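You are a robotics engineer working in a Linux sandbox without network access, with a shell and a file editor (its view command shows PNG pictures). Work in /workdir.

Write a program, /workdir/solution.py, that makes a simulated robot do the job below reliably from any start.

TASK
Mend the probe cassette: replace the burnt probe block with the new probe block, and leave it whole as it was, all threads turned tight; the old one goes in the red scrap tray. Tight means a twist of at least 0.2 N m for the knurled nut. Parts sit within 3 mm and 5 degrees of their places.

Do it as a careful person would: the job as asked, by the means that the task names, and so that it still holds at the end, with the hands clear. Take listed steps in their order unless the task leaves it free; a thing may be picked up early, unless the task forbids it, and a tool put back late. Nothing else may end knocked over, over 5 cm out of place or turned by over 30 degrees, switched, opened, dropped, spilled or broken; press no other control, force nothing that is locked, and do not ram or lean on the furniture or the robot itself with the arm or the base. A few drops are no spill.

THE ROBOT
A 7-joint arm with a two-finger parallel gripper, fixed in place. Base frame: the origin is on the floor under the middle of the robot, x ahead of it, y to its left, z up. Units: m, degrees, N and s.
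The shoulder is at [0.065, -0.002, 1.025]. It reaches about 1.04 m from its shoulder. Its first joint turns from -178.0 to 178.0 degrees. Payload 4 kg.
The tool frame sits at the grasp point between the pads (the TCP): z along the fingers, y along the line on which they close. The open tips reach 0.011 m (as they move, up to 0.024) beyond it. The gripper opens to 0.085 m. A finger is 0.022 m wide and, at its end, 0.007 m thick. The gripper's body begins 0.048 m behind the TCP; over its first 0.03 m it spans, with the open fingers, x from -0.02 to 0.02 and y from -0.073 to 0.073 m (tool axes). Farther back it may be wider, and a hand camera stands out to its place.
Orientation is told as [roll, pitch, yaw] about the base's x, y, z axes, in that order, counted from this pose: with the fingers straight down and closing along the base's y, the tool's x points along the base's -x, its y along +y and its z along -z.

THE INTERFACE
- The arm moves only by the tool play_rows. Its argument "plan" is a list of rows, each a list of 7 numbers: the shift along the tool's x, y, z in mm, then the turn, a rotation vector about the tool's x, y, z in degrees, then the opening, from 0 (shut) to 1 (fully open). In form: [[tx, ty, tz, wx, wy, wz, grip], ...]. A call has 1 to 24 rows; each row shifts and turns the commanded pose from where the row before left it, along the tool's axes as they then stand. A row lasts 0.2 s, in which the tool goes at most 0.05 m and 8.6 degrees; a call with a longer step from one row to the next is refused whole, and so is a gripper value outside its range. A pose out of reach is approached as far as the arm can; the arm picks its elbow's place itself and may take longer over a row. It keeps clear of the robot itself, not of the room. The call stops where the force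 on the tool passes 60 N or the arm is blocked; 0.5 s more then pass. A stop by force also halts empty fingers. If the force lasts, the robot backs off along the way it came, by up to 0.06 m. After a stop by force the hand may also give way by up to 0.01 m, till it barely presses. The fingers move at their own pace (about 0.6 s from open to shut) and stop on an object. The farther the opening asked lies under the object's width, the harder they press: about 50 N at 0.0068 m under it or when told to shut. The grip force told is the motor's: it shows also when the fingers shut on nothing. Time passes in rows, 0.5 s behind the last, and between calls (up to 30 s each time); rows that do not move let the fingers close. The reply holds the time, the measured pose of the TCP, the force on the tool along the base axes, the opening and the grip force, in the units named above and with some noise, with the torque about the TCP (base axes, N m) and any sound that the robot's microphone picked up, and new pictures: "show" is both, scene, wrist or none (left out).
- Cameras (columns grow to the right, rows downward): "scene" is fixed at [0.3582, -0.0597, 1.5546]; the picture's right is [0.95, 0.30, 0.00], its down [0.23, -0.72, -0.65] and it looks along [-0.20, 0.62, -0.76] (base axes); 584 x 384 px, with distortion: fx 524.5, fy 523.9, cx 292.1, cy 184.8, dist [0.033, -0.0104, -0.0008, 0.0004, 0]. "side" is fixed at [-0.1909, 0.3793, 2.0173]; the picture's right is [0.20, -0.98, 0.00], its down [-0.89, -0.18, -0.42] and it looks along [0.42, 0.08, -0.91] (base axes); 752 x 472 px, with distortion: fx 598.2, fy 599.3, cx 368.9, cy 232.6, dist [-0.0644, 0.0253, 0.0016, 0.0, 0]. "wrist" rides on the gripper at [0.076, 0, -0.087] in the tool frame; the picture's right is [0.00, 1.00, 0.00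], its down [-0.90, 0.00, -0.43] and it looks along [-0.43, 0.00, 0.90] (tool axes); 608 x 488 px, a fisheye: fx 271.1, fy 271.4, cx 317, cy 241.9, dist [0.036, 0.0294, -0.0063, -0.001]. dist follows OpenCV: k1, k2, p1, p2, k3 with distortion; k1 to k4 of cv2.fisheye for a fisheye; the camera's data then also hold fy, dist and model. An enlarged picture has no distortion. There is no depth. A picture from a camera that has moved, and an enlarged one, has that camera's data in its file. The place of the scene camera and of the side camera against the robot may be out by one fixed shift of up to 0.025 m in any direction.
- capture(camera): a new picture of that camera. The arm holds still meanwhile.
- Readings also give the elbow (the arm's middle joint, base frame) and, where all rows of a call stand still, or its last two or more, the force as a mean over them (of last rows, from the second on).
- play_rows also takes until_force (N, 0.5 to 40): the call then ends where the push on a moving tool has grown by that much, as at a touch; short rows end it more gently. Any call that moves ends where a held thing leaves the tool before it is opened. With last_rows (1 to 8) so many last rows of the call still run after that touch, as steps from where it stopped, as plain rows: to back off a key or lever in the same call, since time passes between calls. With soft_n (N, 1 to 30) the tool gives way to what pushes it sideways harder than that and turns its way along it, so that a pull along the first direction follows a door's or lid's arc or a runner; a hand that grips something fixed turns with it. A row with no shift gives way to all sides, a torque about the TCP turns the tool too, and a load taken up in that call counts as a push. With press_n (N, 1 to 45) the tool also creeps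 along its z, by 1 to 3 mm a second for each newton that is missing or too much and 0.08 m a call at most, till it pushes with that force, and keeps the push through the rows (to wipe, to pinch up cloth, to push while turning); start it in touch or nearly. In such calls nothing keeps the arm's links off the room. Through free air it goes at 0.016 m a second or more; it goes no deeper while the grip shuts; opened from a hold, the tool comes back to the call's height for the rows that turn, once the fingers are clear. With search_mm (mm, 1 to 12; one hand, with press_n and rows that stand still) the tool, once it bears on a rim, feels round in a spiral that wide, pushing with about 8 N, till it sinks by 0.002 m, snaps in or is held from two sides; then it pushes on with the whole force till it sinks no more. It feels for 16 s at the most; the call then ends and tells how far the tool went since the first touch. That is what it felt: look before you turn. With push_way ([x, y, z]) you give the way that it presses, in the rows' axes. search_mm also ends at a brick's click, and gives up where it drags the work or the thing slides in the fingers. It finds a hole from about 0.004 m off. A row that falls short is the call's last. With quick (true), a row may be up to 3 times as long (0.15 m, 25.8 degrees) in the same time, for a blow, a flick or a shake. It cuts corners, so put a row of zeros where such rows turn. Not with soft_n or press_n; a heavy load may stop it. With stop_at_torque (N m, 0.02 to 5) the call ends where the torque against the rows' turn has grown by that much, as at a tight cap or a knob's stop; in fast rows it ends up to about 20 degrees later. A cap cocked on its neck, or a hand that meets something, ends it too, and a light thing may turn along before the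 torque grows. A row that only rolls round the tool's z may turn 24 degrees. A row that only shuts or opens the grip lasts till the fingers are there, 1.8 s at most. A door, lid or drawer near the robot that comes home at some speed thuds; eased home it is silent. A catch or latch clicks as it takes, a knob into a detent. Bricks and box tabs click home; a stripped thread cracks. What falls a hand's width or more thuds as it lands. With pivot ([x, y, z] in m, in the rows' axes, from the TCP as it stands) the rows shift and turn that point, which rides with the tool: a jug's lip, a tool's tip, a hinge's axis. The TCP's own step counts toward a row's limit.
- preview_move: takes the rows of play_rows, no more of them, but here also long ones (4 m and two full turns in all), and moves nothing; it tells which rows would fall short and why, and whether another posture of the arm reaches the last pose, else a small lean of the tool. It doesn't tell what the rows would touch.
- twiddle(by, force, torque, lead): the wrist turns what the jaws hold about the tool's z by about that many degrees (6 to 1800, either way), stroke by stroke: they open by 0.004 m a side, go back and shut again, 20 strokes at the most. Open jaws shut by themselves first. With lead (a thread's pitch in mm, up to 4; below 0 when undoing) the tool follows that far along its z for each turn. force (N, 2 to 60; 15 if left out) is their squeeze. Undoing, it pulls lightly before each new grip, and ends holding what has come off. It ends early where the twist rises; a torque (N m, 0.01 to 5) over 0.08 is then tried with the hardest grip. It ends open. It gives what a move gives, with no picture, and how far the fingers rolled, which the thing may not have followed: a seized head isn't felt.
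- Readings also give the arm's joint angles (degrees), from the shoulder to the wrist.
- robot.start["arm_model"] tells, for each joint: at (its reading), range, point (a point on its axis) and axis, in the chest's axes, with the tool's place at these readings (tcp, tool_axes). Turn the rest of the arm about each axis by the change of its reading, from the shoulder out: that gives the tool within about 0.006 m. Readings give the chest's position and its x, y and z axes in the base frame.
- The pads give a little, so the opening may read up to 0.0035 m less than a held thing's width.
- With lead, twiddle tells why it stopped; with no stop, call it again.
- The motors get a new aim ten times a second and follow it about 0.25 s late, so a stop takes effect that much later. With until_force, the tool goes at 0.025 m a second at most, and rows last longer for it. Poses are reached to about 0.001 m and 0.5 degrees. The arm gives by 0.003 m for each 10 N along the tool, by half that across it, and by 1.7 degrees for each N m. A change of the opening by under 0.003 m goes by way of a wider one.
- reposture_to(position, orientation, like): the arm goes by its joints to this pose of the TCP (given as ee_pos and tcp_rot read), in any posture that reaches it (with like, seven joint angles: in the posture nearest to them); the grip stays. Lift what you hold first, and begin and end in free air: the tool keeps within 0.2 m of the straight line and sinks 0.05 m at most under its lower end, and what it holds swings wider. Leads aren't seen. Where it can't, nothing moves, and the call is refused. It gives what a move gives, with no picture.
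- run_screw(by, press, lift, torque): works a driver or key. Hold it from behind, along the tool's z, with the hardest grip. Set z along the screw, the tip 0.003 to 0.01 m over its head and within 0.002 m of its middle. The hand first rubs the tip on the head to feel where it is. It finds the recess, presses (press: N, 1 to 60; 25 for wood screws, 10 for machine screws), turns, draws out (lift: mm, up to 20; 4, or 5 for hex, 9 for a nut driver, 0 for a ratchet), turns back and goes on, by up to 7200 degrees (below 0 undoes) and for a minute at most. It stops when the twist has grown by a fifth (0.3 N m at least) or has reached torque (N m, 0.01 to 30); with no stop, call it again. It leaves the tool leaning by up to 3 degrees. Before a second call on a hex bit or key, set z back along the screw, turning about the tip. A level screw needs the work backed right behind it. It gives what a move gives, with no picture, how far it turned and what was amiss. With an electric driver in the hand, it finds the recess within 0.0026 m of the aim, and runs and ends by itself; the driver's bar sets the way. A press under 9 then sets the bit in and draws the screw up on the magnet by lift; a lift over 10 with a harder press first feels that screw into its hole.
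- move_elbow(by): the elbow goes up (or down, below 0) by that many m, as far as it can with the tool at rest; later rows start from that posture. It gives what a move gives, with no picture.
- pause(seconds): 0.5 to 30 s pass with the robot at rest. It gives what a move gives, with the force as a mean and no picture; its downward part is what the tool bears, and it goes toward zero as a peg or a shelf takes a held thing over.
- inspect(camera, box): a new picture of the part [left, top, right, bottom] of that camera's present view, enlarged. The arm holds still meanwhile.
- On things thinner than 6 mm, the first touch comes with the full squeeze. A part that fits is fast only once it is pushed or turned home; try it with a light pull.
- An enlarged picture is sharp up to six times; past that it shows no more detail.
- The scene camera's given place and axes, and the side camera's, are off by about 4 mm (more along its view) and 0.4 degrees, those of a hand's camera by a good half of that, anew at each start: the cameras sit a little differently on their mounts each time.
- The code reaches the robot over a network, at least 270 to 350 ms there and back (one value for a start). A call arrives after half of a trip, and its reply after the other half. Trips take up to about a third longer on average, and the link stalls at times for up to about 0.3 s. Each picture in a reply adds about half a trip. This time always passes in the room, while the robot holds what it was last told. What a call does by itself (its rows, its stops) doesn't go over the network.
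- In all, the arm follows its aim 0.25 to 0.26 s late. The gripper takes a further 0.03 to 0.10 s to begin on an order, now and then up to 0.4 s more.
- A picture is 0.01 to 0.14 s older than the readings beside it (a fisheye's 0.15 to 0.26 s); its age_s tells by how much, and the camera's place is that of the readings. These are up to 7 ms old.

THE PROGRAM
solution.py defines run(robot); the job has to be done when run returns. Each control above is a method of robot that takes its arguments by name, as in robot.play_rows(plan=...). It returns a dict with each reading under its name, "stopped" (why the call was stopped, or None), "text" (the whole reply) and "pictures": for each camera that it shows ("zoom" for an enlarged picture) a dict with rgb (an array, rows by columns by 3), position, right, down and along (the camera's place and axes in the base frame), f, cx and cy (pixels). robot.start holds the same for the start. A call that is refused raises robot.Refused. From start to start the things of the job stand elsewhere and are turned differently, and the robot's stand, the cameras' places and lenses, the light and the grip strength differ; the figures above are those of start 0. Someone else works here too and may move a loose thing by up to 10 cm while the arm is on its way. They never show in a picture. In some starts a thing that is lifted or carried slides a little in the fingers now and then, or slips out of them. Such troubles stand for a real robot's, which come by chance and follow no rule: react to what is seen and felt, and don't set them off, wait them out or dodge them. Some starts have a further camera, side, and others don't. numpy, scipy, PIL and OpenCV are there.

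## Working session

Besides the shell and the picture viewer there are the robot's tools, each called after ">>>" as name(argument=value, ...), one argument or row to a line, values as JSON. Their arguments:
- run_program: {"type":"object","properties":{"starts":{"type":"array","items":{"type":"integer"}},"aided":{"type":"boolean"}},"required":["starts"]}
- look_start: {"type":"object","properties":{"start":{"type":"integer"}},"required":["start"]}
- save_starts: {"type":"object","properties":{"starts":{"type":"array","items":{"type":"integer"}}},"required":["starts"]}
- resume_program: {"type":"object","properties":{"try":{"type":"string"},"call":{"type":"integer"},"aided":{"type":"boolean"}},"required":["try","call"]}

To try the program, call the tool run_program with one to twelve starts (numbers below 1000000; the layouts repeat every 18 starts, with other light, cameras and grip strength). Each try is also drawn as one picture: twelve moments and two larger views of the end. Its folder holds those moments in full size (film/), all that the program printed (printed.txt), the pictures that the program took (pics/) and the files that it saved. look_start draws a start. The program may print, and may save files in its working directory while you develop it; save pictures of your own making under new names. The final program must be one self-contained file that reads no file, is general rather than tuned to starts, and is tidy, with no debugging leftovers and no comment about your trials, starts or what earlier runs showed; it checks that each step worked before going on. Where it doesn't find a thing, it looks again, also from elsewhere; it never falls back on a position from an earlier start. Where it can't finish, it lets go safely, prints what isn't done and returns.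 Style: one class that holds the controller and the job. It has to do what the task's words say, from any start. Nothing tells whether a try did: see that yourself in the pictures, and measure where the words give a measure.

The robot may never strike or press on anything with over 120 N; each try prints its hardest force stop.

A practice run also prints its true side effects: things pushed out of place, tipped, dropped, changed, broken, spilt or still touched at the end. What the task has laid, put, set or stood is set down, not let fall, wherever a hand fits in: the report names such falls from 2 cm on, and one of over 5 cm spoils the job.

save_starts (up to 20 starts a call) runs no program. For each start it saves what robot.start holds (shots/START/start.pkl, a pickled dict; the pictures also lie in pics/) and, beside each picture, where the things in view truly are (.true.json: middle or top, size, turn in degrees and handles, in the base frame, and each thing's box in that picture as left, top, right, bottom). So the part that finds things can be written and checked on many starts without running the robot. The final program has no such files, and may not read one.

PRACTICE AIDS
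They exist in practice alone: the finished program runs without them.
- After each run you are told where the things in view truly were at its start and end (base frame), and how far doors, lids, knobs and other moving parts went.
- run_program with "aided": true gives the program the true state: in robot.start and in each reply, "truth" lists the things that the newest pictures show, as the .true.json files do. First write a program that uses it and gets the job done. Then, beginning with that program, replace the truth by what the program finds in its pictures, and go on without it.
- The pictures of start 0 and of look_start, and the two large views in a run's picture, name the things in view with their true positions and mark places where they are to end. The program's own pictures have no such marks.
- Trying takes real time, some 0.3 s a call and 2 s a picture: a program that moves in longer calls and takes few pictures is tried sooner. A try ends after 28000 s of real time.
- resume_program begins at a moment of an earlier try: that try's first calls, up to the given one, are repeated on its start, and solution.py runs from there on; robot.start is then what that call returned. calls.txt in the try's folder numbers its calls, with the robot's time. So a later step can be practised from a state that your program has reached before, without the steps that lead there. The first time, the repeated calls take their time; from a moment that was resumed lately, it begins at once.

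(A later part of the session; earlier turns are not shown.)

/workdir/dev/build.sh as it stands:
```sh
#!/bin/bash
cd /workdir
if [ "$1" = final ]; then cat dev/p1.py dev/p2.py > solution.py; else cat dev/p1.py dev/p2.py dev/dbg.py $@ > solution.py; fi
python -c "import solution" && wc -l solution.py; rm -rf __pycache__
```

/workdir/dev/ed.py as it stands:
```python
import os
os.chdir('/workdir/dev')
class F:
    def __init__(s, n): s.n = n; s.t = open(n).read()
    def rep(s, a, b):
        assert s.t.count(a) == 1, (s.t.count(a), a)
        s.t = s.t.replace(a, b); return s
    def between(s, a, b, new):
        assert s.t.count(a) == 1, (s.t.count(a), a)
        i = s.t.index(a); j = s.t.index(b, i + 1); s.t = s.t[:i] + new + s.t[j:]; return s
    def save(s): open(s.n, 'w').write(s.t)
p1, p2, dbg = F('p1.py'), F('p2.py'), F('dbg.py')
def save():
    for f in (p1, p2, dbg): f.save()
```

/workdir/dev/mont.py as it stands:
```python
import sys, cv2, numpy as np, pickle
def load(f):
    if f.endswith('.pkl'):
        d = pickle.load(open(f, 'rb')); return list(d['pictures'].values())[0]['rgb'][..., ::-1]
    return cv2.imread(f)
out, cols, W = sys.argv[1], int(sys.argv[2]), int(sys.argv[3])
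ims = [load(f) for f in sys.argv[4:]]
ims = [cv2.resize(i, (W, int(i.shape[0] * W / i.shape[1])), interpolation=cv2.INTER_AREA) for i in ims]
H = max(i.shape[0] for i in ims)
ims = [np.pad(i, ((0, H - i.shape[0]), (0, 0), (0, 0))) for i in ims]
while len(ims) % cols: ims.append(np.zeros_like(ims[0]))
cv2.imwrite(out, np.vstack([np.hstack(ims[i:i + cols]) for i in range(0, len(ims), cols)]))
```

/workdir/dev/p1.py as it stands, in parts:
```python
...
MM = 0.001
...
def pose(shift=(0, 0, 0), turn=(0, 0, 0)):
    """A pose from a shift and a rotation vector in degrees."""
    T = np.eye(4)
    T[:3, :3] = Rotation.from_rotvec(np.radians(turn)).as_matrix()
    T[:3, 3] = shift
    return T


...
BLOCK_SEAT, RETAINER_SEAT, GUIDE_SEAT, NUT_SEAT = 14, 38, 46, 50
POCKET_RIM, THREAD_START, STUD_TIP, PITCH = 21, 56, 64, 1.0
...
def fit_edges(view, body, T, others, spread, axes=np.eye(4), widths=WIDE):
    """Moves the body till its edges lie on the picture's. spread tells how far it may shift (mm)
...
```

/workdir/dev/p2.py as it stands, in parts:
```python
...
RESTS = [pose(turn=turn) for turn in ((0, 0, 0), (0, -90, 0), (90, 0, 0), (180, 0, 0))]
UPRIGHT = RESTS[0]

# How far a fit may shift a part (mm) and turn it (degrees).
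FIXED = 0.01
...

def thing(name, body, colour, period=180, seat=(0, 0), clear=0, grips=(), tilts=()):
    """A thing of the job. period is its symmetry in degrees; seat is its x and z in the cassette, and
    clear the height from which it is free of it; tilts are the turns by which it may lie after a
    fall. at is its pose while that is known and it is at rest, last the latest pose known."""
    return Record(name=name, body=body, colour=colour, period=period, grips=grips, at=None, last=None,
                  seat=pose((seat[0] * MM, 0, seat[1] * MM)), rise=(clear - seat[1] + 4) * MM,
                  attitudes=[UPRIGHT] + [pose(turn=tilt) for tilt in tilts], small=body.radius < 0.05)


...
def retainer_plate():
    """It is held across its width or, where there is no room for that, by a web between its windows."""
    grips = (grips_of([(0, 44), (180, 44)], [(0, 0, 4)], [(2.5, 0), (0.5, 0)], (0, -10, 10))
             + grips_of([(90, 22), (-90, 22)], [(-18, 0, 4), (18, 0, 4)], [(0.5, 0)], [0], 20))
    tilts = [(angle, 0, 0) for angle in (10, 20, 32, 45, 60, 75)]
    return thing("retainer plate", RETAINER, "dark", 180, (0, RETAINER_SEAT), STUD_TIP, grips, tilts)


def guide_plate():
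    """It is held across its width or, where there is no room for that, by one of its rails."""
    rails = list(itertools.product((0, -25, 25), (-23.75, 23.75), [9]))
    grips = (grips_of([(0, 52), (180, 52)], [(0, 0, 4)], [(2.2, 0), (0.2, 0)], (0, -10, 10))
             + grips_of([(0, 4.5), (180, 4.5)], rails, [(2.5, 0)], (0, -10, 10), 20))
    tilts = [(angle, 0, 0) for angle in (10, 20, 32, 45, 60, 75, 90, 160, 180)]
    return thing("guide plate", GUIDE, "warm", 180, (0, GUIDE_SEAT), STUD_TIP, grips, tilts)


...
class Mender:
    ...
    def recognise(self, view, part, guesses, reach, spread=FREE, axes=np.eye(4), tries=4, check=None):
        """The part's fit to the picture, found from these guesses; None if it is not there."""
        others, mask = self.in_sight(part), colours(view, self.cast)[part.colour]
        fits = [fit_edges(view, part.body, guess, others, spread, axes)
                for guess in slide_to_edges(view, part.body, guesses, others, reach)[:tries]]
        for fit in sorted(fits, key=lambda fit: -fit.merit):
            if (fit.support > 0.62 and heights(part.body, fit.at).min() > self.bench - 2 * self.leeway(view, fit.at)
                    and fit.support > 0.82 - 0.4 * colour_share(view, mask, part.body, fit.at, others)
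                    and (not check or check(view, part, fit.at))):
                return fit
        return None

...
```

```bash
cd /workdir && sed -n 222,300p runs/022_start119/log.txt | cut -c1-200; grep -n "retainer" runs/022_start119/log.txt | sed -n 1,12p | cut -c1-200; cd runs/022_start119; python ../../dev/mont.py /tmp/m.png 3 500 ov_046.jpg ov_047.jpg ov_048.jpg ov_050.jpg ov_052.jpg ov_055.jpg
```

```text
  665.0 #336   see ov52 retainer plate ok s 0.74 c 0.81 n 52 0.5s [487.5 60.2 807.6] yaw 90.6 tilt 0.4 centre [487.52  60.19 811.59] 
  665.0 #336   load True tcp-in-part [-1.03 -0.   23.55] z [  5.03  -0.   -57.08] y [ -0.  -57.3   0. ] centre [487.52  60.16 811.55]
  672.7 #340    play 29 {'until_force': 4} tcp [487.6  58.9 820. ] F [-0.7, 0.6, 0.7] Tz 0.0 w 0.0437 41.2 STOP stopped in row 13: the force on the tool changed by as much as was asked; the commanded 
  689.9 #341    play 0 {'press_n': 5, 'search_mm': 2, 'push_way': [-0.08715574274765818, 6.938893903907228e-18, 0.9961946980917455]} tcp [490.2  59.4 815.7] F [0.9, 0.1, 2.6] Tz 0.01 w 0.0437 40.8  
  689.9 #341   set_down False in its place off [ 0.2  -2.81 14.19]
  691.9 #342    play 6 {'until_force': 15} tcp [489.6  58.8 829.5] F [-0.3, -0.3, -2.0] Tz 0.0 w 0.0437 40.9  
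  691.9 #342 GOAL retainer plate in its place [487.5 60.0 778.0] yaw 90.1 tilt 0.0 rel [ 0. -0.] lean 5 twist 82 strain 1.0 0.0s
  693.6 #343    play 3 {'until_force': 10} tcp [488.1  58.7 840. ] F [-0.8, 0.1, -1.5] Tz -0.03 w 0.0437 41.2  
  693.6 #343   carry True 0.0s
  694.8 #344    play 2 {'until_force': 4} tcp [488.1  58.8 831.3] F [0.1, -0.1, -1.8] Tz 0.01 w 0.0437 40.7  
  696.2 #346   see ov53 retainer plate ok s 0.74 c 0.89 n 52 0.5s [488.0 59.1 807.9] yaw 90.3 tilt 6.2 centre [488.02  59.57 811.84] 
  696.2 #346   load True tcp-in-part [-2.92 -0.01 22.95] z [ 10.8    0.   -56.27] y [ -0.  -57.3  -0. ] centre [488.02  59.57 811.84]
  696.2 #346 GOAL retainer plate in its place [487.5 60.0 778.0] yaw 90.1 tilt 0.0 rel [ 0. -0.] lean 11 twist 82 strain 1.6 0.0s
  699.4 #347    play 4 {'until_force': 10} tcp [487.2  56.6 851.6] F [0.1, 0.3, -0.9] Tz -0.01 w 0.0437 40.6  
  699.4 #347   carry True 0.0s
  701.2 #348    play 5 {'until_force': 4} tcp [486.6  57.6 830.5] F [-0.3, 0.4, -1.7] Tz 0.0 w 0.0437 40.8  
  702.7 #350   see ov54 retainer plate ok s 0.74 c 0.83 n 52 0.5s [486.8 60.6 807.6] yaw 89.9 tilt 0.8 centre [486.79  60.57 811.64] 
  702.7 #350   load True tcp-in-part [-2.92 -0.01 23.17] z [ 10.8   -0.   -56.27] y [ -0.  -57.3   0. ] centre [486.79  60.5  811.64]
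  711.5 #355    play 30 {'until_force': 4} tcp [487.4  57.1 819.2] F [-0.5, -0.5, 0.6] Tz 0.0 w 0.0437 40.3 STOP stopped in row 13: the force on the tool changed by as much as was asked; the commanded
  729.0 #356    play 0 {'press_n': 5, 'search_mm': 2, 'push_way': [-0.18051914525056, 0.0017166551878989439, 0.9835699727487481]} tcp [488.4  57.4 817.3] F [-1.4, -0.1, 3.7] Tz 0.0 w 0.0437 41.0  
  729.0 #356   set_down False in its place off [ 0.05 -0.8  16.14]
  730.8 #357    play 5 {'until_force': 15} tcp [488.6  57.8 829.7] F [-0.3, 0.4, -1.7] Tz -0.01 w 0.0437 41.3  
  730.8 #357 GOAL retainer plate aside [640.0 196.1 740.0] yaw 90.1 tilt 0.0 rel [ 135.69 -152.81] lean 11 twist 71 strain 1.4 0.0s
  737.8 #358 PRINT the retainer plate slipped out of the fingers
  737.8 #358    play 33 {'until_force': 10} tcp [574.8  84.4 779.8] F [-0.1, -0.4, 0.0] Tz -0.01 w 0.0346 0.0 STOP stopped in row 16: the held thing left the tool; the commanded pose is now the measur
  737.8 #358   carry False 0.1s
  737.8 #358 SEEK retainer plate
  744.0 #363   see ov55 retainer plate ok s 1.00 c 0.95 n 519 2.3s [565.3 105.7 740.0] yaw -90.3 tilt 0.8 centre [565.29 105.77 744.02] 
  744.0 #363      kept [565.3 105.7 740.0] yaw 89.6 tilt 0.0 centre [565.27 105.66 743.96]
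  750.8 #366   see ov56 retainer plate ok s 0.99 c 0.95 n 11 0.2s [565.0 105.7 740.0] yaw 89.7 tilt 1.1 centre [565.07 105.75 743.98] 
  750.8 #366      kept [565.0 105.7 740.0] yaw 89.6 tilt 0.0 centre [565.02 105.71 743.96]
  750.8 #367 GRIP retainer plate -> in its place: w 22 open 30 cost 20.00 lean 0 twist -11 strain 0.0 0.1s
  755.1 #371   see ov57 retainer plate ok s 0.99 c 0.89 n 11 0.3s [565.0 105.8 740.2] yaw 89.7 tilt 0.2 centre [565.04 105.8  744.17] 
  755.1 #371      kept [565.0 105.8 740.0] yaw 89.6 tilt 0.0 centre [564.96 105.78 743.96]
  761.2 #375    play 3 {'until_force': 4} tcp [564.4  88.9 766.6] F [-0.6, -0.1, 0.2] Tz 0.0 w 0.03 0.0  
  767.9 #382   see ov58 retainer plate ok s 0.99 c 0.97 n 52 0.5s [564.6 106.2 740.1] yaw 89.7 tilt 0.2 centre [564.62 106.18 744.11] 
  767.9 #382   load True tcp-in-part [-18.16  -1.09  27.01] z [ -0.   -0.1 -57.3] y [-57.3   0.    0. ] centre [564.54 106.23 743.96]
  772.4 #383    play 12 {'until_force': 12} tcp [565.5  87.5 800.6] F [-0.4, 0.3, -1.6] Tz 0.0 w 0.0225 41.0  
  772.4 #383   pick True width 0.0225 41.0
  773.8 #385   see ov59 retainer plate ok s 0.99 c 0.95 n 52 0.5s [564.6 105.7 774.2] yaw 89.7 tilt 0.4 centre [564.55 105.73 778.2 ] 
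  773.8 #385   load True tcp-in-part [-18.18  -1.09  26.96] z [ -0.   -0.1 -57.3] y [-57.3   0.    0. ] centre [564.44 105.74 778.1 ]
  773.8 #385 GOAL retainer plate aside [640.0 164.1 740.0] yaw 90.1 tilt 0.0 rel [ 103.69 -152.73] lean 0 twist -14 strain 0.0 0.0s
  780.9 #386    play 16 {'until_force': 10} tcp [640.7 145.9 780.4] F [-0.3, 0.3, -1.4] Tz 0.02 w 0.0225 41.0  
  780.9 #386   carry True 0.0s
  781.9 #387    play 1 {'until_force': 4} tcp [640.8 145.9 776.5] F [-0.5, 0.0, -0.7] Tz 0.03 w 0.0225 41.2  
  783.3 #389   see ov60 retainer plate ok s 0.99 c 0.91 n 52 0.5s [639.7 164.2 750.0] yaw 89.9 tilt 0.2 centre [639.66 164.22 754.03] 
  783.3 #389   load True tcp-in-part [-18.14  -1.09  27.02] z [ -0.   -0.1 -57.3] y [-57.3   0.   -0. ] centre [639.52 164.28 753.92]
  786.9 #390    play 8 {'until_force': 4} tcp [641.7 146.1 767.1] F [0.0, 0.1, -0.7] Tz 0.01 w 0.0225 41.6 STOP stopped in row 8: the force on the tool changed by as much as was asked; the commanded p
  786.9 #390   set_down True aside off [ 0.17 -0.57  0.13]
  791.8 #395   see ov61 retainer plate ok s 0.99 c 0.87 n 11 0.2s [641.0 164.3 739.9] yaw 90.0 tilt 0.6 centre [640.93 164.27 743.95] 
  791.8 #395      kept [640.9 164.3 740.0] yaw 90.0 tilt 0.0 centre [640.94 164.28 743.96]
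  791.8 #395 GRIP retainer plate -> in its place: w 44 open 60 cost 0.00 lean 0 twist 74 strain 0.4 0.0s
  797.5 #399   see ov62 retainer plate ok s 1.00 c 0.94 n 11 0.2s [641.0 164.1 740.4] yaw 90.0 tilt 0.1 centre [640.98 164.08 744.35] 
  797.5 #399      kept [641.0 164.0 740.0] yaw 90.0 tilt 0.0 centre [640.97 163.98 743.96]
  804.1 #403    play 5 {'until_force': 4} tcp [641.1 163.3 762.5] F [0.3, -0.5, -0.5] Tz 0.01 w 0.06 0.1  
  810.8 #410   see ov63 retainer plate ok s 0.96 c 0.95 n 52 0.4s [641.4 163.9 740.2] yaw 90.0 tilt 0.1 centre [641.38 163.89 744.19] 
  810.8 #410   load True tcp-in-part [ 0.55  0.05 23.24] z [  0.3  -0.  -57.3] y [ -0.  -57.3  -0. ] centre [641.38 163.85 744.06]
  815.2 #411    play 12 {'until_force': 12} tcp [641.5 164.1 797.8] F [-0.3, 0.0, -1.2] Tz 0.01 w 0.0439 42.5  
  815.2 #411   pick True width 0.0439 42.5
  816.6 #413   see ov64 retainer plate ok s 0.96 c 0.87 n 52 0.5s [641.1 163.4 774.1] yaw 89.9 tilt 0.2 centre [641.06 163.41 778.13] 
  816.6 #413   load True tcp-in-part [ 0.55  0.02 23.14] z [  0.3  -0.  -57.3] y [ -0.  -57.3  -0. ] centre [641.05 163.35 778.06]
  816.6 #413 GOAL retainer plate in its place [487.5 60.0 778.0] yaw 90.1 tilt 0.0 rel [ 0. -0.] lean 0 twist 82 strain 0.5 0.0s
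  828.8 #415    play 30 {'until_force': 10} tcp [488.1  60.9 834.9] F [0.1, -0.9, -0.5] Tz 0.01 w 0.0439 42.6  
  828.8 #415   carry True 0.0s
  829.8 #416    play 1 {'until_force': 4} tcp [488.2  60.9 830.9] F [0.1, 0.3, -2.4] Tz 0.0 w 0.0439 41.5  
  831.2 #418   see ov65 retainer plate ok s 0.97 c 0.95 n 52 0.4s [488.2 60.4 808.0] yaw 90.4 tilt 0.2 centre [488.23  60.43 811.95] 
  831.2 #418   load True tcp-in-part [ 0.55 -0.   23.33] z [  0.3   0.  -57.3] y [  0.  -57.3   0. ] centre [488.24  60.35 811.87]
  843.6 #424    play 30 {'until_force': 4} tcp [488.   60.6 801.4] F [0.4, -0.1, -0.6] Tz 0.01 w 0.0439 42.4 STOP stopped in row 4: the force on the tool changed by as much as was asked; the commanded
  843.6 #424   set_down True in its place off [ 0.   -0.41  0.12]
  848.8 #429   see ov66 retainer plate ok s 0.99 c 0.92 n 11 0.2s [487.9 60.1 778.2] yaw 89.9 tilt 1.0 centre [487.86  60.12 782.21] 
  848.8 #429      kept [487.8 60.0 778.0] yaw 89.9 tilt 0.0 centre [487.84  60.03 781.96]
  848.8 #429 PRINT done: put the retainer plate back
  848.8 #429 GRIP guide plate -> in its place: w 52 open 68 cost 0.00 lean 0 twist 54 strain 0.2 0.0s
  853.4 #433   see ov67 guide plate ok s 0.96 c 0.81 n 11 0.3s [383.3 228.1 739.6] yaw 89.9 tilt 0.5 centre [383.38 228.11 746.6 ] 
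  853.4 #433      kept [383.4 228.1 740.0] yaw 89.9 tilt 0.0 centre [383.37 228.14 746.96]
  860.6 #437    play 7 {'until_force': 4} tcp [384.2 228.6 762.3] F [-0.1, 0.1, -0.2] Tz 0.01 w 0.0687 0.0  
  864.2 #441   see ov68 guide plate ok s 0.98 c 0.82 n 52 0.6s [383.3 227.4 739.9] yaw 90.1 tilt 0.1 centre [383.34 227.37 746.89] 
  864.2 #441   load True tcp-in-part [ 0.62 -0.08 22.75] z [ -0.2   0.  -57.3] y [ -0.  -57.3   0. ] centre [383.34 227.38 746.95]
  868.2 #442    play 9 {'until_force': 12} tcp [383.3 228.3 788.7] F [0.1, -0.2, -0.5] Tz 0.01 w 0.0522 38.3  
102:  375.3 #165 GRIP retainer plate -> aside: w 44 open 60 cost 0.00 lean 0 twist 82 strain 0.5 0.1s
103:  380.4 #169   see ov25 retainer plate ok s 0.99 c 0.93 n 11 0.3s [487.6 59.9 778.3] yaw 90.1 tilt 0.8 centre [487.59  59.88 782.28] 
106:  394.5 #181   see ov26 retainer plate ok s 0.98 c 0.93 n 52 0.7s [487.9 59.7 778.2] yaw 90.1 tilt 0.5 centre [487.9   59.69 782.18] 
110:  400.8 #184   see ov27 retainer plate ok s 0.97 c 0.95 n 52 0.7s [487.9 59.3 811.8] yaw 90.0 tilt 0.5 centre [487.89  59.28 815.82] 
112:  400.8 #184 GOAL retainer plate aside [592.0 228.1 740.0] yaw 90.1 tilt 0.0 rel [ 167.85 -104.24] lean 0 twist 67 strain 0.3 0.1s
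116:  418.8 #189   see ov28 retainer plate ok s 0.96 c 0.96 n 52 0.8s [592.4 228.2 749.8] yaw 90.2 tilt 0.4 centre [592.46 228.23 753.78] 
120:  428.1 #195   see ov29 retainer plate ok s 1.00 c 0.95 n 11 0.3s [591.8 228.2 740.3] yaw 90.2 tilt 0.2 centre [591.83 228.19 744.29] 
122:  428.1 #195 PRINT done: take the retainer plate off
188:  581.3 #293 GRIP retainer plate -> in its place: w 44 open 60 cost 0.00 lean 0 twist 67 strain 5.7 0.0s
189:  585.8 #297   see ov46 retainer plate ok s 0.69 c 0.75 n 11 0.2s [545.6 262.7 739.9] yaw 89.8 tilt 0.5 centre [545.58 262.71 743.91] 
192:  585.8 #297 GRIP retainer plate -> in its place: w 44 open 60 cost 0.00 lean 0 twist 61 strain 3.2 0.0s
193:  590.0 #301   see ov47 retainer plate ok s 0.64 c 0.80 n 11 0.2s [545.9 262.6 740.0] yaw 89.8 tilt 0.2 centre [545.87 262.63 743.95] 
```

View /tmp/m.png

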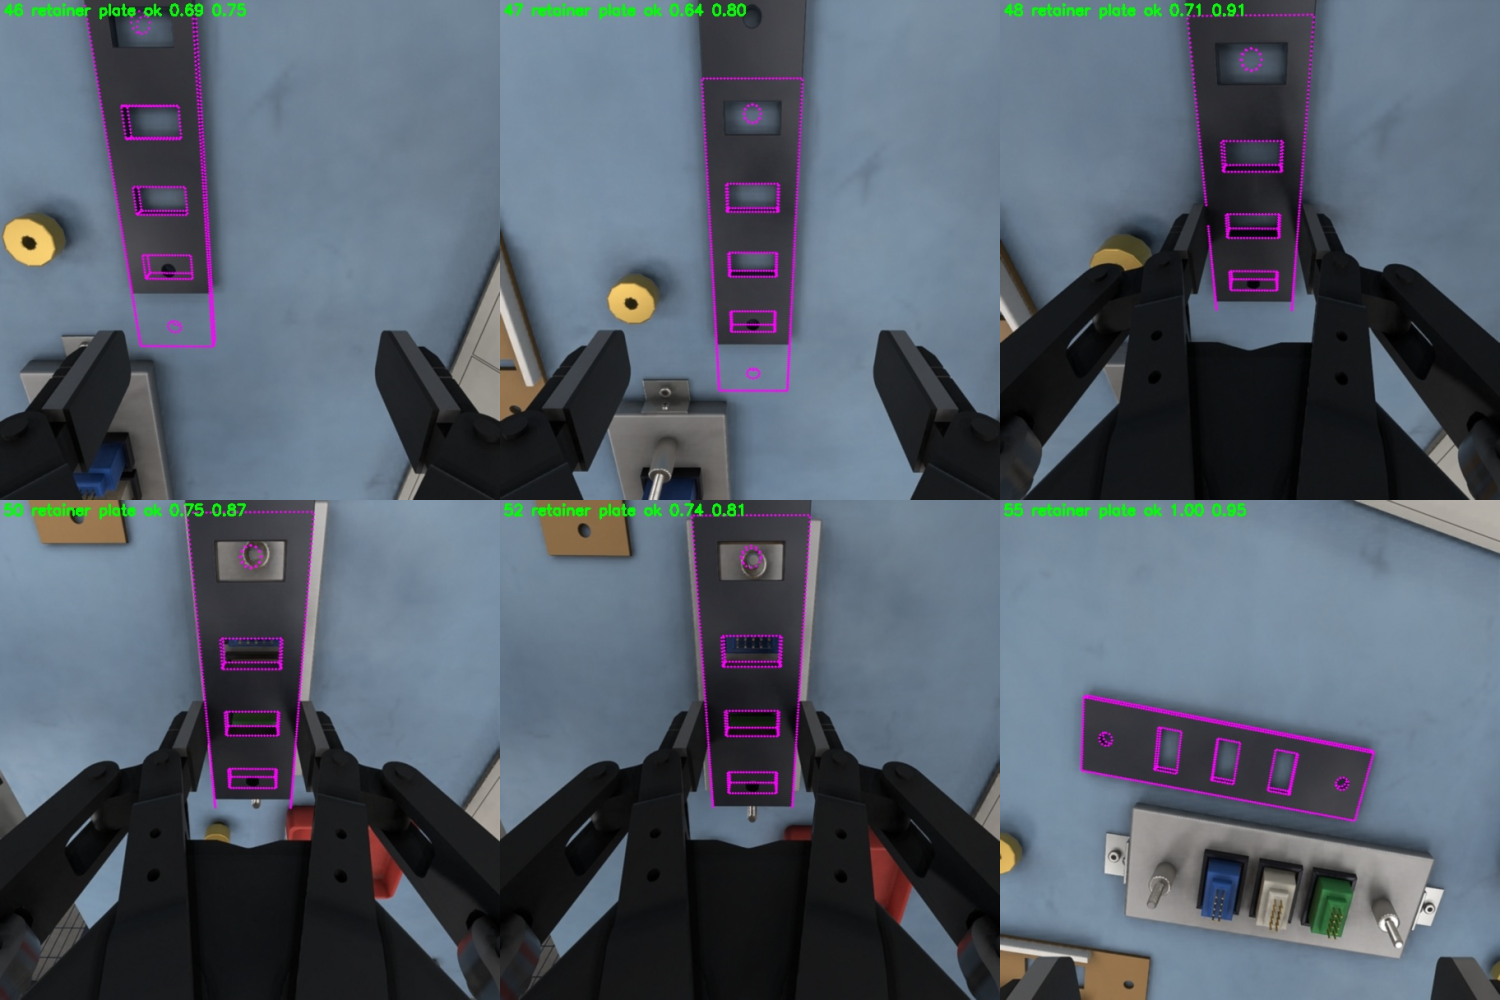

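```bash
cd /workdir/dev && python - <<'E'
from ed import *
p2.rep('''def thing(name, body, colour, period=180, seat=(0, 0), clear=0, grips=(), tilts=()):
    """A thing of the job. period is its symmetry in degrees; seat is its x and z in the cassette, and
    clear the height from which it is free of it; tilts are the turns by which it may lie after a
    fall. at is its pose while that is known and it is at rest, last the latest pose known."""
    return Record(name=name, body=body, colour=colour, period=period, grips=grips, at=None, last=None,
                  seat=pose((seat[0] * MM, 0, seat[1] * MM)), rise=(clear - seat[1] + 4) * MM,
''','''def thing(name, body, colour, period=180, seat=(0, 0), clear=0, grips=(), tilts=(), repeats=()):
    """A thing of the job. period is its symmetry in degrees; seat is its x and z in the cassette, and
    clear the height from which it is free of it; tilts are the turns by which it may lie after a
    fall, and repeats the shifts along it after which it looks much the same. at is its pose while
    that is known and it is at rest, last the latest pose known."""
    return Record(name=name, body=body, colour=colour, period=period, grips=grips, at=None, last=None,
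                  seat=pose((seat[0] * MM, 0, seat[1] * MM)), rise=(clear - seat[1] + 4) * MM,
                  repeats=[pose((x * MM, 0, 0)) for x in repeats],
''')
p2.rep('''UPRIGHT = RESTS[0]
''','''UPRIGHT = RESTS[0]
WINDOW_STEPS = (-72, -36, 36, 72)
''')
p2.rep('''(0, RETAINER_SEAT), STUD_TIP, grips, tilts)''','''(0, RETAINER_SEAT), STUD_TIP, grips, tilts, WINDOW_STEPS)''')
p2.rep('''(0, GUIDE_SEAT), STUD_TIP, grips, tilts)''','''(0, GUIDE_SEAT), STUD_TIP, grips, tilts, WINDOW_STEPS)''')
p2.rep('''        for fit in sorted(fits, key=lambda fit: -fit.merit):
''','''        fits += [fit_edges(view, part.body, best.at @ step, others, spread, axes)
                 for best in sorted(fits, key=lambda fit: -fit.merit)[:1] for step in part.repeats]
        for fit in sorted(fits, key=lambda fit: -fit.merit):
''')
save()
E
cd /workdir && dev/build.sh && awk 'length>120' dev/p1.py dev/p2.py; sed -n 80,200p dev/dbg.py; ls runs/022_start119/pics | head -20; ls runs/022_start119/pics | wc -l; cat dev/x_slip2.py
```

```text
1571 solution.py
    def __init__(s, r): s._r = r; s.start = r.start; s.Refused = r.Refused
    def __getattr__(s, n):
        f = getattr(s._r, n)
        def g(**k):
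            _S.calls += 1; r = f(**k)
            if r.get('pictures') and 'truth' in r: _S.truth = r['truth']
            return r
        return g
_run = run
def run(robot):
    t = _time.time()
    try: _run(_Robot(robot))
    except Exception: print(_tb.format_exc())
    _log('END real', round(_time.time() - t))
000_scene.json
000_scene.png
000_side.json
000_side.png
000_wrist.json
000_wrist.png
004_wrist.json
004_wrist.png
005_zoom.json
005_zoom.png
009_zoom.json
009_zoom.png
013_zoom.json
013_zoom.png
017_zoom.json
017_zoom.png
021_zoom.json
021_zoom.png
024_zoom.json
024_zoom.png
236

# ======== injected drops (development only) ========
_rng = np.random.default_rng()
_carry, _count, _P = Mender.carry, {}, 0.4
def _slip_carry(self, goal, spare):
    part = self.held
    if _count.get(id(part), 0) >= 1 or _rng.random() > (0.5 if part.body is BLOCK else 0.1 if part.small else 0.4) or apart(self.tool, goal)[0] < 0.03:
        return _carry(self, goal, spare)
    _count[id(part)] = _count.get(id(part), 0) + 1
    move = self.move
    def cut(*path, **k):
        del self.move
        poses = self.path(path, 0.015)
        n = _rng.integers(2, len(poses))
        move(*poses[:n], step=0.016)
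        at, order = self.tool @ self.hold, self.order
        _log('INJECT', part.name, 'from', np.round(apply(inverse(self.base.at), at[:3, 3]) * 1000), f'{n}/{len(poses)}')
        self.order = self.opening + 0.008
        self.held = None; self.play([], rest=3); self.held = part
        self.order = order
        return move(*poses[n:n + 3], rest=3)
    self.move = cut
    return _carry(self, goal, spare)
Mender.carry = _slip_carry
```

>>> run_program(
  starts=[119,112,109,113],
)

```text
start 119: the program ran to its end; ended at 1051 s after 529 calls; force stops 0; side effects: none; picture: runs/023_start119/film.png
truly, at the start (base frame, m): probe block middle [0.488, 0.096, 0.775], turned -90.0 degrees; probe block middle [0.488, 0.024, 0.775], turned -90.0 degrees; new probe block middle [0.628, 0.099, 0.761], turned -76.0 degrees; retainer plate middle [0.488, 0.06, 0.782], turned -90.0 degrees; guide plate middle [0.488, 0.06, 0.793], turned -90.0 degrees; knurled nut middle [0.488, 0.134, 0.799], turned -90.0 degrees; knurled nut middle [0.488, -0.014, 0.799], turned -90.0 degrees; burnt probe block middle [0.488, 0.06, 0.775], turned -90.0 degrees; red scrap tray top [0.578, -0.15, 0.744], turned -90.0 degrees
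truly, at the end (base frame, m): probe block middle [0.488, 0.096, 0.775], turned -90.0 degrees; probe block middle [0.488, 0.024, 0.775], turned -90.0 degrees; new probe block middle [0.488, 0.06, 0.775], turned 90.0 degrees; retainer plate middle [0.488, 0.06, 0.782], turned -90.0 degrees; guide plate middle [0.487, 0.061, 0.793], turned -90.0 degrees; knurled nut middle [0.488, 0.134, 0.799], turned 9.0 degrees; knurled nut middle [0.488, -0.014, 0.799], turned 8.0 degrees; burnt probe block middle [0.578, -0.15, 0.765], turned 150.0 degrees; red scrap tray top [0.578, -0.15, 0.744], turned -90.0 degrees; scrap tray middle [0.578, -0.15, 0.752], turned -90.0 degrees; leaflet middle [0.804, 0.061, 0.873], turned -96.0 degrees; power relay middle [0.568, -0.485, 0.757], turned -100.0 degrees; power relay middle [0.638, -0.485, 0.757], turned -95.0 degrees; relay kit tray middle [0.643, -0.53, 0.746], turned -90.0 degrees; relay guard middle [0.715, -0.53, 0.76], turned -88.0 degrees
the guide plate slipped out of the fingers

start 112: the program ran to its end; ended at 1049 s after 516 calls; force stops 0; side effects: none; picture: runs/023_start112/film.png
truly, at the start (base frame, m): probe block middle [0.313, 0.519, 0.775], turned -45.0 degrees; probe block middle [0.363, 0.468, 0.775], turned -45.0 degrees; new probe block middle [0.435, 0.642, 0.761], turned 75.0 degrees; retainer plate middle [0.338, 0.494, 0.782], turned -45.0 degrees; guide plate middle [0.338, 0.494, 0.793], turned -45.0 degrees; knurled nut middle [0.286, 0.546, 0.799], turned -45.0 degrees; knurled nut middle [0.39, 0.441, 0.799], turned -45.0 degrees; burnt probe block middle [0.338, 0.494, 0.775], turned -45.0 degrees; red scrap tray top [0.55, 0.409, 0.744], turned -45.0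 degrees
truly, at the end (base frame, m): probe block middle [0.313, 0.519, 0.775], turned -45.0 degrees; probe block middle [0.364, 0.468, 0.775], turned -45.0 degrees; new probe block middle [0.338, 0.493, 0.775], turned 135.0 degrees; retainer plate middle [0.338, 0.494, 0.782], turned -45.0 degrees; guide plate middle [0.338, 0.495, 0.793], turned -45.0 degrees; knurled nut middle [0.286, 0.546, 0.799], turned 175.0 degrees; knurled nut middle [0.39, 0.441, 0.799], turned 145.0 degrees; burnt probe block middle [0.55, 0.41, 0.765], turned -135.0 degrees; red scrap tray top [0.55, 0.409, 0.744], turned -45.0 degrees; scrap tray middle [0.55, 0.409, 0.752], turned -45.0 degrees; leaflet middle [0.581, 0.745, 0.873], turned -48.0 degrees; power relay middle [0.78, 0.165, 0.757], turned -55.0 degrees; power relay middle [0.829, 0.214, 0.757], turned -50.0 degrees; relay kit tray middle [0.865, 0.186, 0.746], turned -45.0 degrees; relay guard middle [0.916, 0.237, 0.76], turned -43.0 degrees

start 109: the program ran to its end; ended at 1118 s after 529 calls; force stops 0; side effects: none; picture: runs/023_start109/film.png
truly, at the start (base frame, m): probe block middle [0.206, 0.554, 0.775], turned -45.0 degrees; probe block middle [0.257, 0.503, 0.775], turned -45.0 degrees; new probe block middle [0.251, 0.651, 0.761], turned -9.0 degrees; retainer plate middle [0.232, 0.529, 0.782], turned -45.0 degrees; guide plate middle [0.232, 0.529, 0.793], turned -45.0 degrees; knurled nut middle [0.18, 0.581, 0.799], turned -45.0 degrees; knurled nut middle [0.284, 0.477, 0.799], turned -45.0 degrees; burnt probe block middle [0.232, 0.529, 0.775], turned -45.0 degrees; red scrap tray top [0.444, 0.444, 0.744], turned -45.0 degrees; scrap tray middle [0.444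, 0.444, 0.752], turned -45.0 degrees
truly, at the end (base frame, m): probe block middle [0.206, 0.554, 0.775], turned -45.0 degrees; probe block middle [0.257, 0.503, 0.775], turned -45.0 degrees; new probe block middle [0.232, 0.529, 0.775], turned 135.0 degrees; retainer plate middle [0.232, 0.529, 0.782], turned -45.0 degrees; guide plate middle [0.232, 0.529, 0.793], turned -45.0 degrees; knurled nut middle [0.18, 0.581, 0.799], turned 26.0 degrees; knurled nut middle [0.284, 0.477, 0.799], turned 178.0 degrees; burnt probe block middle [0.445, 0.444, 0.765], turned -135.0 degrees; red scrap tray top [0.444, 0.444, 0.744], turned -45.0 degrees; scrap tray middle [0.444, 0.444, 0.752], turned -45.0 degrees; leaflet middle [0.444, 0.735, 0.873], turned -51.0 degrees; power relay middle [0.674, 0.2, 0.757], turned -55.0 degrees; power relay middle [0.723, 0.25, 0.757], turned -50.0 degrees; relay kit tray middle [0.759, 0.221, 0.746], turned -45.0 degrees; relay guard middle [0.81, 0.272, 0.76], turned -43.0 degrees
the guide plate slipped out of the fingers

start 113: the program ran to its end; ended at 540 s after 253 calls; force stops 0; side effects: none; picture: runs/023_start113/film.png
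truly, at the start (base frame, m): probe block middle [0.206, 0.554, 0.775], turned -45.0 degrees; probe block middle [0.257, 0.503, 0.775], turned -45.0 degrees; new probe block middle [0.243, 0.72, 0.761], turned -170.0 degrees; retainer plate middle [0.232, 0.529, 0.782], turned -45.0 degrees; guide plate middle [0.232, 0.529, 0.793], turned -45.0 degrees; knurled nut middle [0.18, 0.581, 0.799], turned -45.0 degrees; knurled nut middle [0.284, 0.477, 0.799], turned -45.0 degrees; burnt probe block middle [0.232, 0.529, 0.775], turned -45.0 degrees; red scrap tray top [0.444, 0.444, 0.744], turned -45.0 degrees
truly, at the end (base frame, m): probe block middle [0.206, 0.554, 0.775], turned -45.0 degrees; probe block middle [0.257, 0.503, 0.775], turned -45.0 degrees; new probe block middle [0.243, 0.72, 0.761], turned -170.0 degrees; retainer plate middle [0.32, 0.585, 0.744], turned -45.0 degrees; guide plate middle [0.144, 0.442, 0.747], turned -45.0 degrees; knurled nut middle [0.079, 0.601, 0.749], turned 75.0 degrees; knurled nut middle [0.335, 0.378, 0.749], turned -165.0 degrees; burnt probe block middle [0.367, 0.483, 0.75], turned 83.0 degrees; red scrap tray top [0.444, 0.444, 0.744], turned -45.0 degrees; scrap tray middle [0.444, 0.444, 0.752], turned -45.0 degrees; leaflet middle [0.438, 0.728, 0.873], turned -45.0 degrees; power relay middle [0.674, 0.2, 0.757], turned -55.0 degrees; power relay middle [0.723, 0.25, 0.757], turned -50.0 degrees
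the burnt probe block slipped out of the fingers
Stopped: the burnt probe block cannot be gripped as it lies. Not done: put the burnt block in the tray; seat the new block; put the retainer plate back; put the guide plate back; tighten the first nut; tighten the second nut; check the whole.
```

```bash
cd /workdir && tail -32 runs/023_start113/log.txt | cut -c1-220; cd runs/023_start113; L=$(ls ov_*.jpg | tail -3); python ../../dev/mont.py /tmp/m.png 3 520 $L film/11_*.png chart.png; tail -3 calls.txt | cut -c1-200
```

```text
  467.9 #208    play 8 {'until_force': 4} tcp [319.7 584.9 762.7] F [0.8, 0.8, 0.5] Tz -0.02 w 0.0438 39.0 STOP stopped in row 8: the force on the tool changed by as much as was asked; the commanded pose now lies on the 
  467.9 #208   set_down True aside off [0.21 0.39 0.5 ]
  473.5 #213   see ov31 retainer plate ok s 1.00 c 0.94 n 11 0.4s [319.4 585.0 739.9] yaw 135.1 tilt 0.5 centre [319.37 584.97 743.87] 
  473.5 #213      kept [319.4 584.9 739.7] yaw 135.1 tilt 0.0 centre [319.39 584.93 743.7 ]
  473.5 #213 PRINT done: take the retainer plate off
  478.2 #216 EXAM cassette [231.5 528.7 739.7] yaw 135.1 tilt 0.0 0.0
  478.2 #216 PRINT done: tell the burnt block
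  478.2 #216 GRIP burnt probe block -> in the scrap tray: w 32 open 48 cost 0.00 lean 0 twist 62 strain 0.3 0.1s
  482.3 #220   see ov32 burnt probe block ok s 0.85 c 0.68 n 11 0.1s [231.1 529.4 755.6] yaw 135.1 tilt 0.0 centre [231.13 529.37 777.06] 
  482.3 #220      kept [231.7 528.8 753.7] yaw 135.3 tilt 0.0 centre [231.73 528.78 775.2 ]
  493.1 #226    play 13 {'until_force': 4} tcp [231.1 529.9 786.3] F [0.4, -0.1, -0.9] Tz -0.01 w 0.0484 0.0  
  500.5 #233   see ov33 burnt probe block ok s 0.78 c 0.63 n 52 0.3s [231.6 528.0 753.8] yaw 135.1 tilt 1.0 centre [231.64 528.37 775.33] 
  500.5 #233   load 0.7620689655172413 tcp-in-part [ 0.56 -0.32 33.7 ] z [ -0.1   0.  -57.3] y [ -0.  -57.3   0. ] centre [231.67 528.38 775.2 ]
  503.8 #234    play 6 {'until_force': 12} tcp [231.6 527.5 802.4] F [1.1, 1.4, -0.4] Tz 0.03 w 0.0319 35.9  
  503.8 #234   pick True width 0.0319 35.9
  505.4 #236   see ov34 burnt probe block ok s 0.82 c 0.70 n 52 0.4s [232.1 526.1 767.9] yaw 135.2 tilt 1.0 centre [232.06 526.44 789.43] 
  505.4 #236   load 0.8328445747800587 tcp-in-part [ 0.89 -0.43 34.18] z [  0.71  -0.   -57.3 ] y [  0.  -57.3   0. ] centre [232.06 526.44 789.43]
  505.4 #236 GOAL burnt probe block in the scrap tray [444.0 444.4 743.7] yaw 45.0 tilt 0.0 rel [-210.   -90.4] lean 1 twist -5 strain 0.1 0.0s
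  517.7 #238 PRINT the burnt probe block slipped out of the fingers
  517.7 #238    play 38 {'until_force': 10} tcp [393.6 485.4 804.3] F [0.5, -0.5, -0.1] Tz -0.02 w 0.0223 0.0 STOP stopped in row 6: the held thing left the tool; the commanded pose is now the measured one 
  517.7 #238   carry False 0.1s
  517.7 #238 SEEK burnt probe block
  526.6 #245   see ov35 burnt probe block ok s 0.94 c 0.84 n 936 2.6s [369.0 504.2 751.2] yaw -121.6 tilt 89.0 centre [366.65 482.84 751.62] 
  526.6 #245      kept [368.8 504.0 749.7] yaw 63.7 tilt 90.0 centre [366.38 482.67 749.7 ]
  533.7 #248   see ov36 burnt probe block ok s 0.89 c 0.86 n 11 0.2s [369.3 504.7 750.6] yaw 98.6 tilt 89.6 centre [366.91 483.33 750.79] 
  533.7 #248      kept [369.2 504.6 749.7] yaw 57.4 tilt 90.0 centre [366.82 483.24 749.7 ]
  533.7 #250   see ov37 scrap tray ok s 0.97 c 0.97 n 11 0.2s [444.8 443.8 739.4] yaw 45.2 tilt 0.2 centre [444.76 443.86 751.66] 
  533.7 #250      kept [444.6 443.9 739.7] yaw 45.2 tilt 0.0 centre [444.63 443.9  751.95]
  533.7 #251   see ov38 retainer plate ok s 0.99 c 0.73 n 11 0.5s [319.6 585.2 739.7] yaw 134.9 tilt 0.5 centre [319.6  585.16 743.73] 
  533.7 #251      kept [319.7 585.1 739.7] yaw 135.0 tilt 0.0 centre [319.71 585.05 743.7 ]
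  533.7 #251 PRINT Stopped: the burnt probe block cannot be gripped as it lies. Not done: put the burnt block in the tray; seat the new block; put the retainer plate back; put the guide plate back; tighten the first nut;
  539.6 #253 END real 417
251 536.4 s inspect
252 538.5 s play_rows
253 539.6 s play_rows
```

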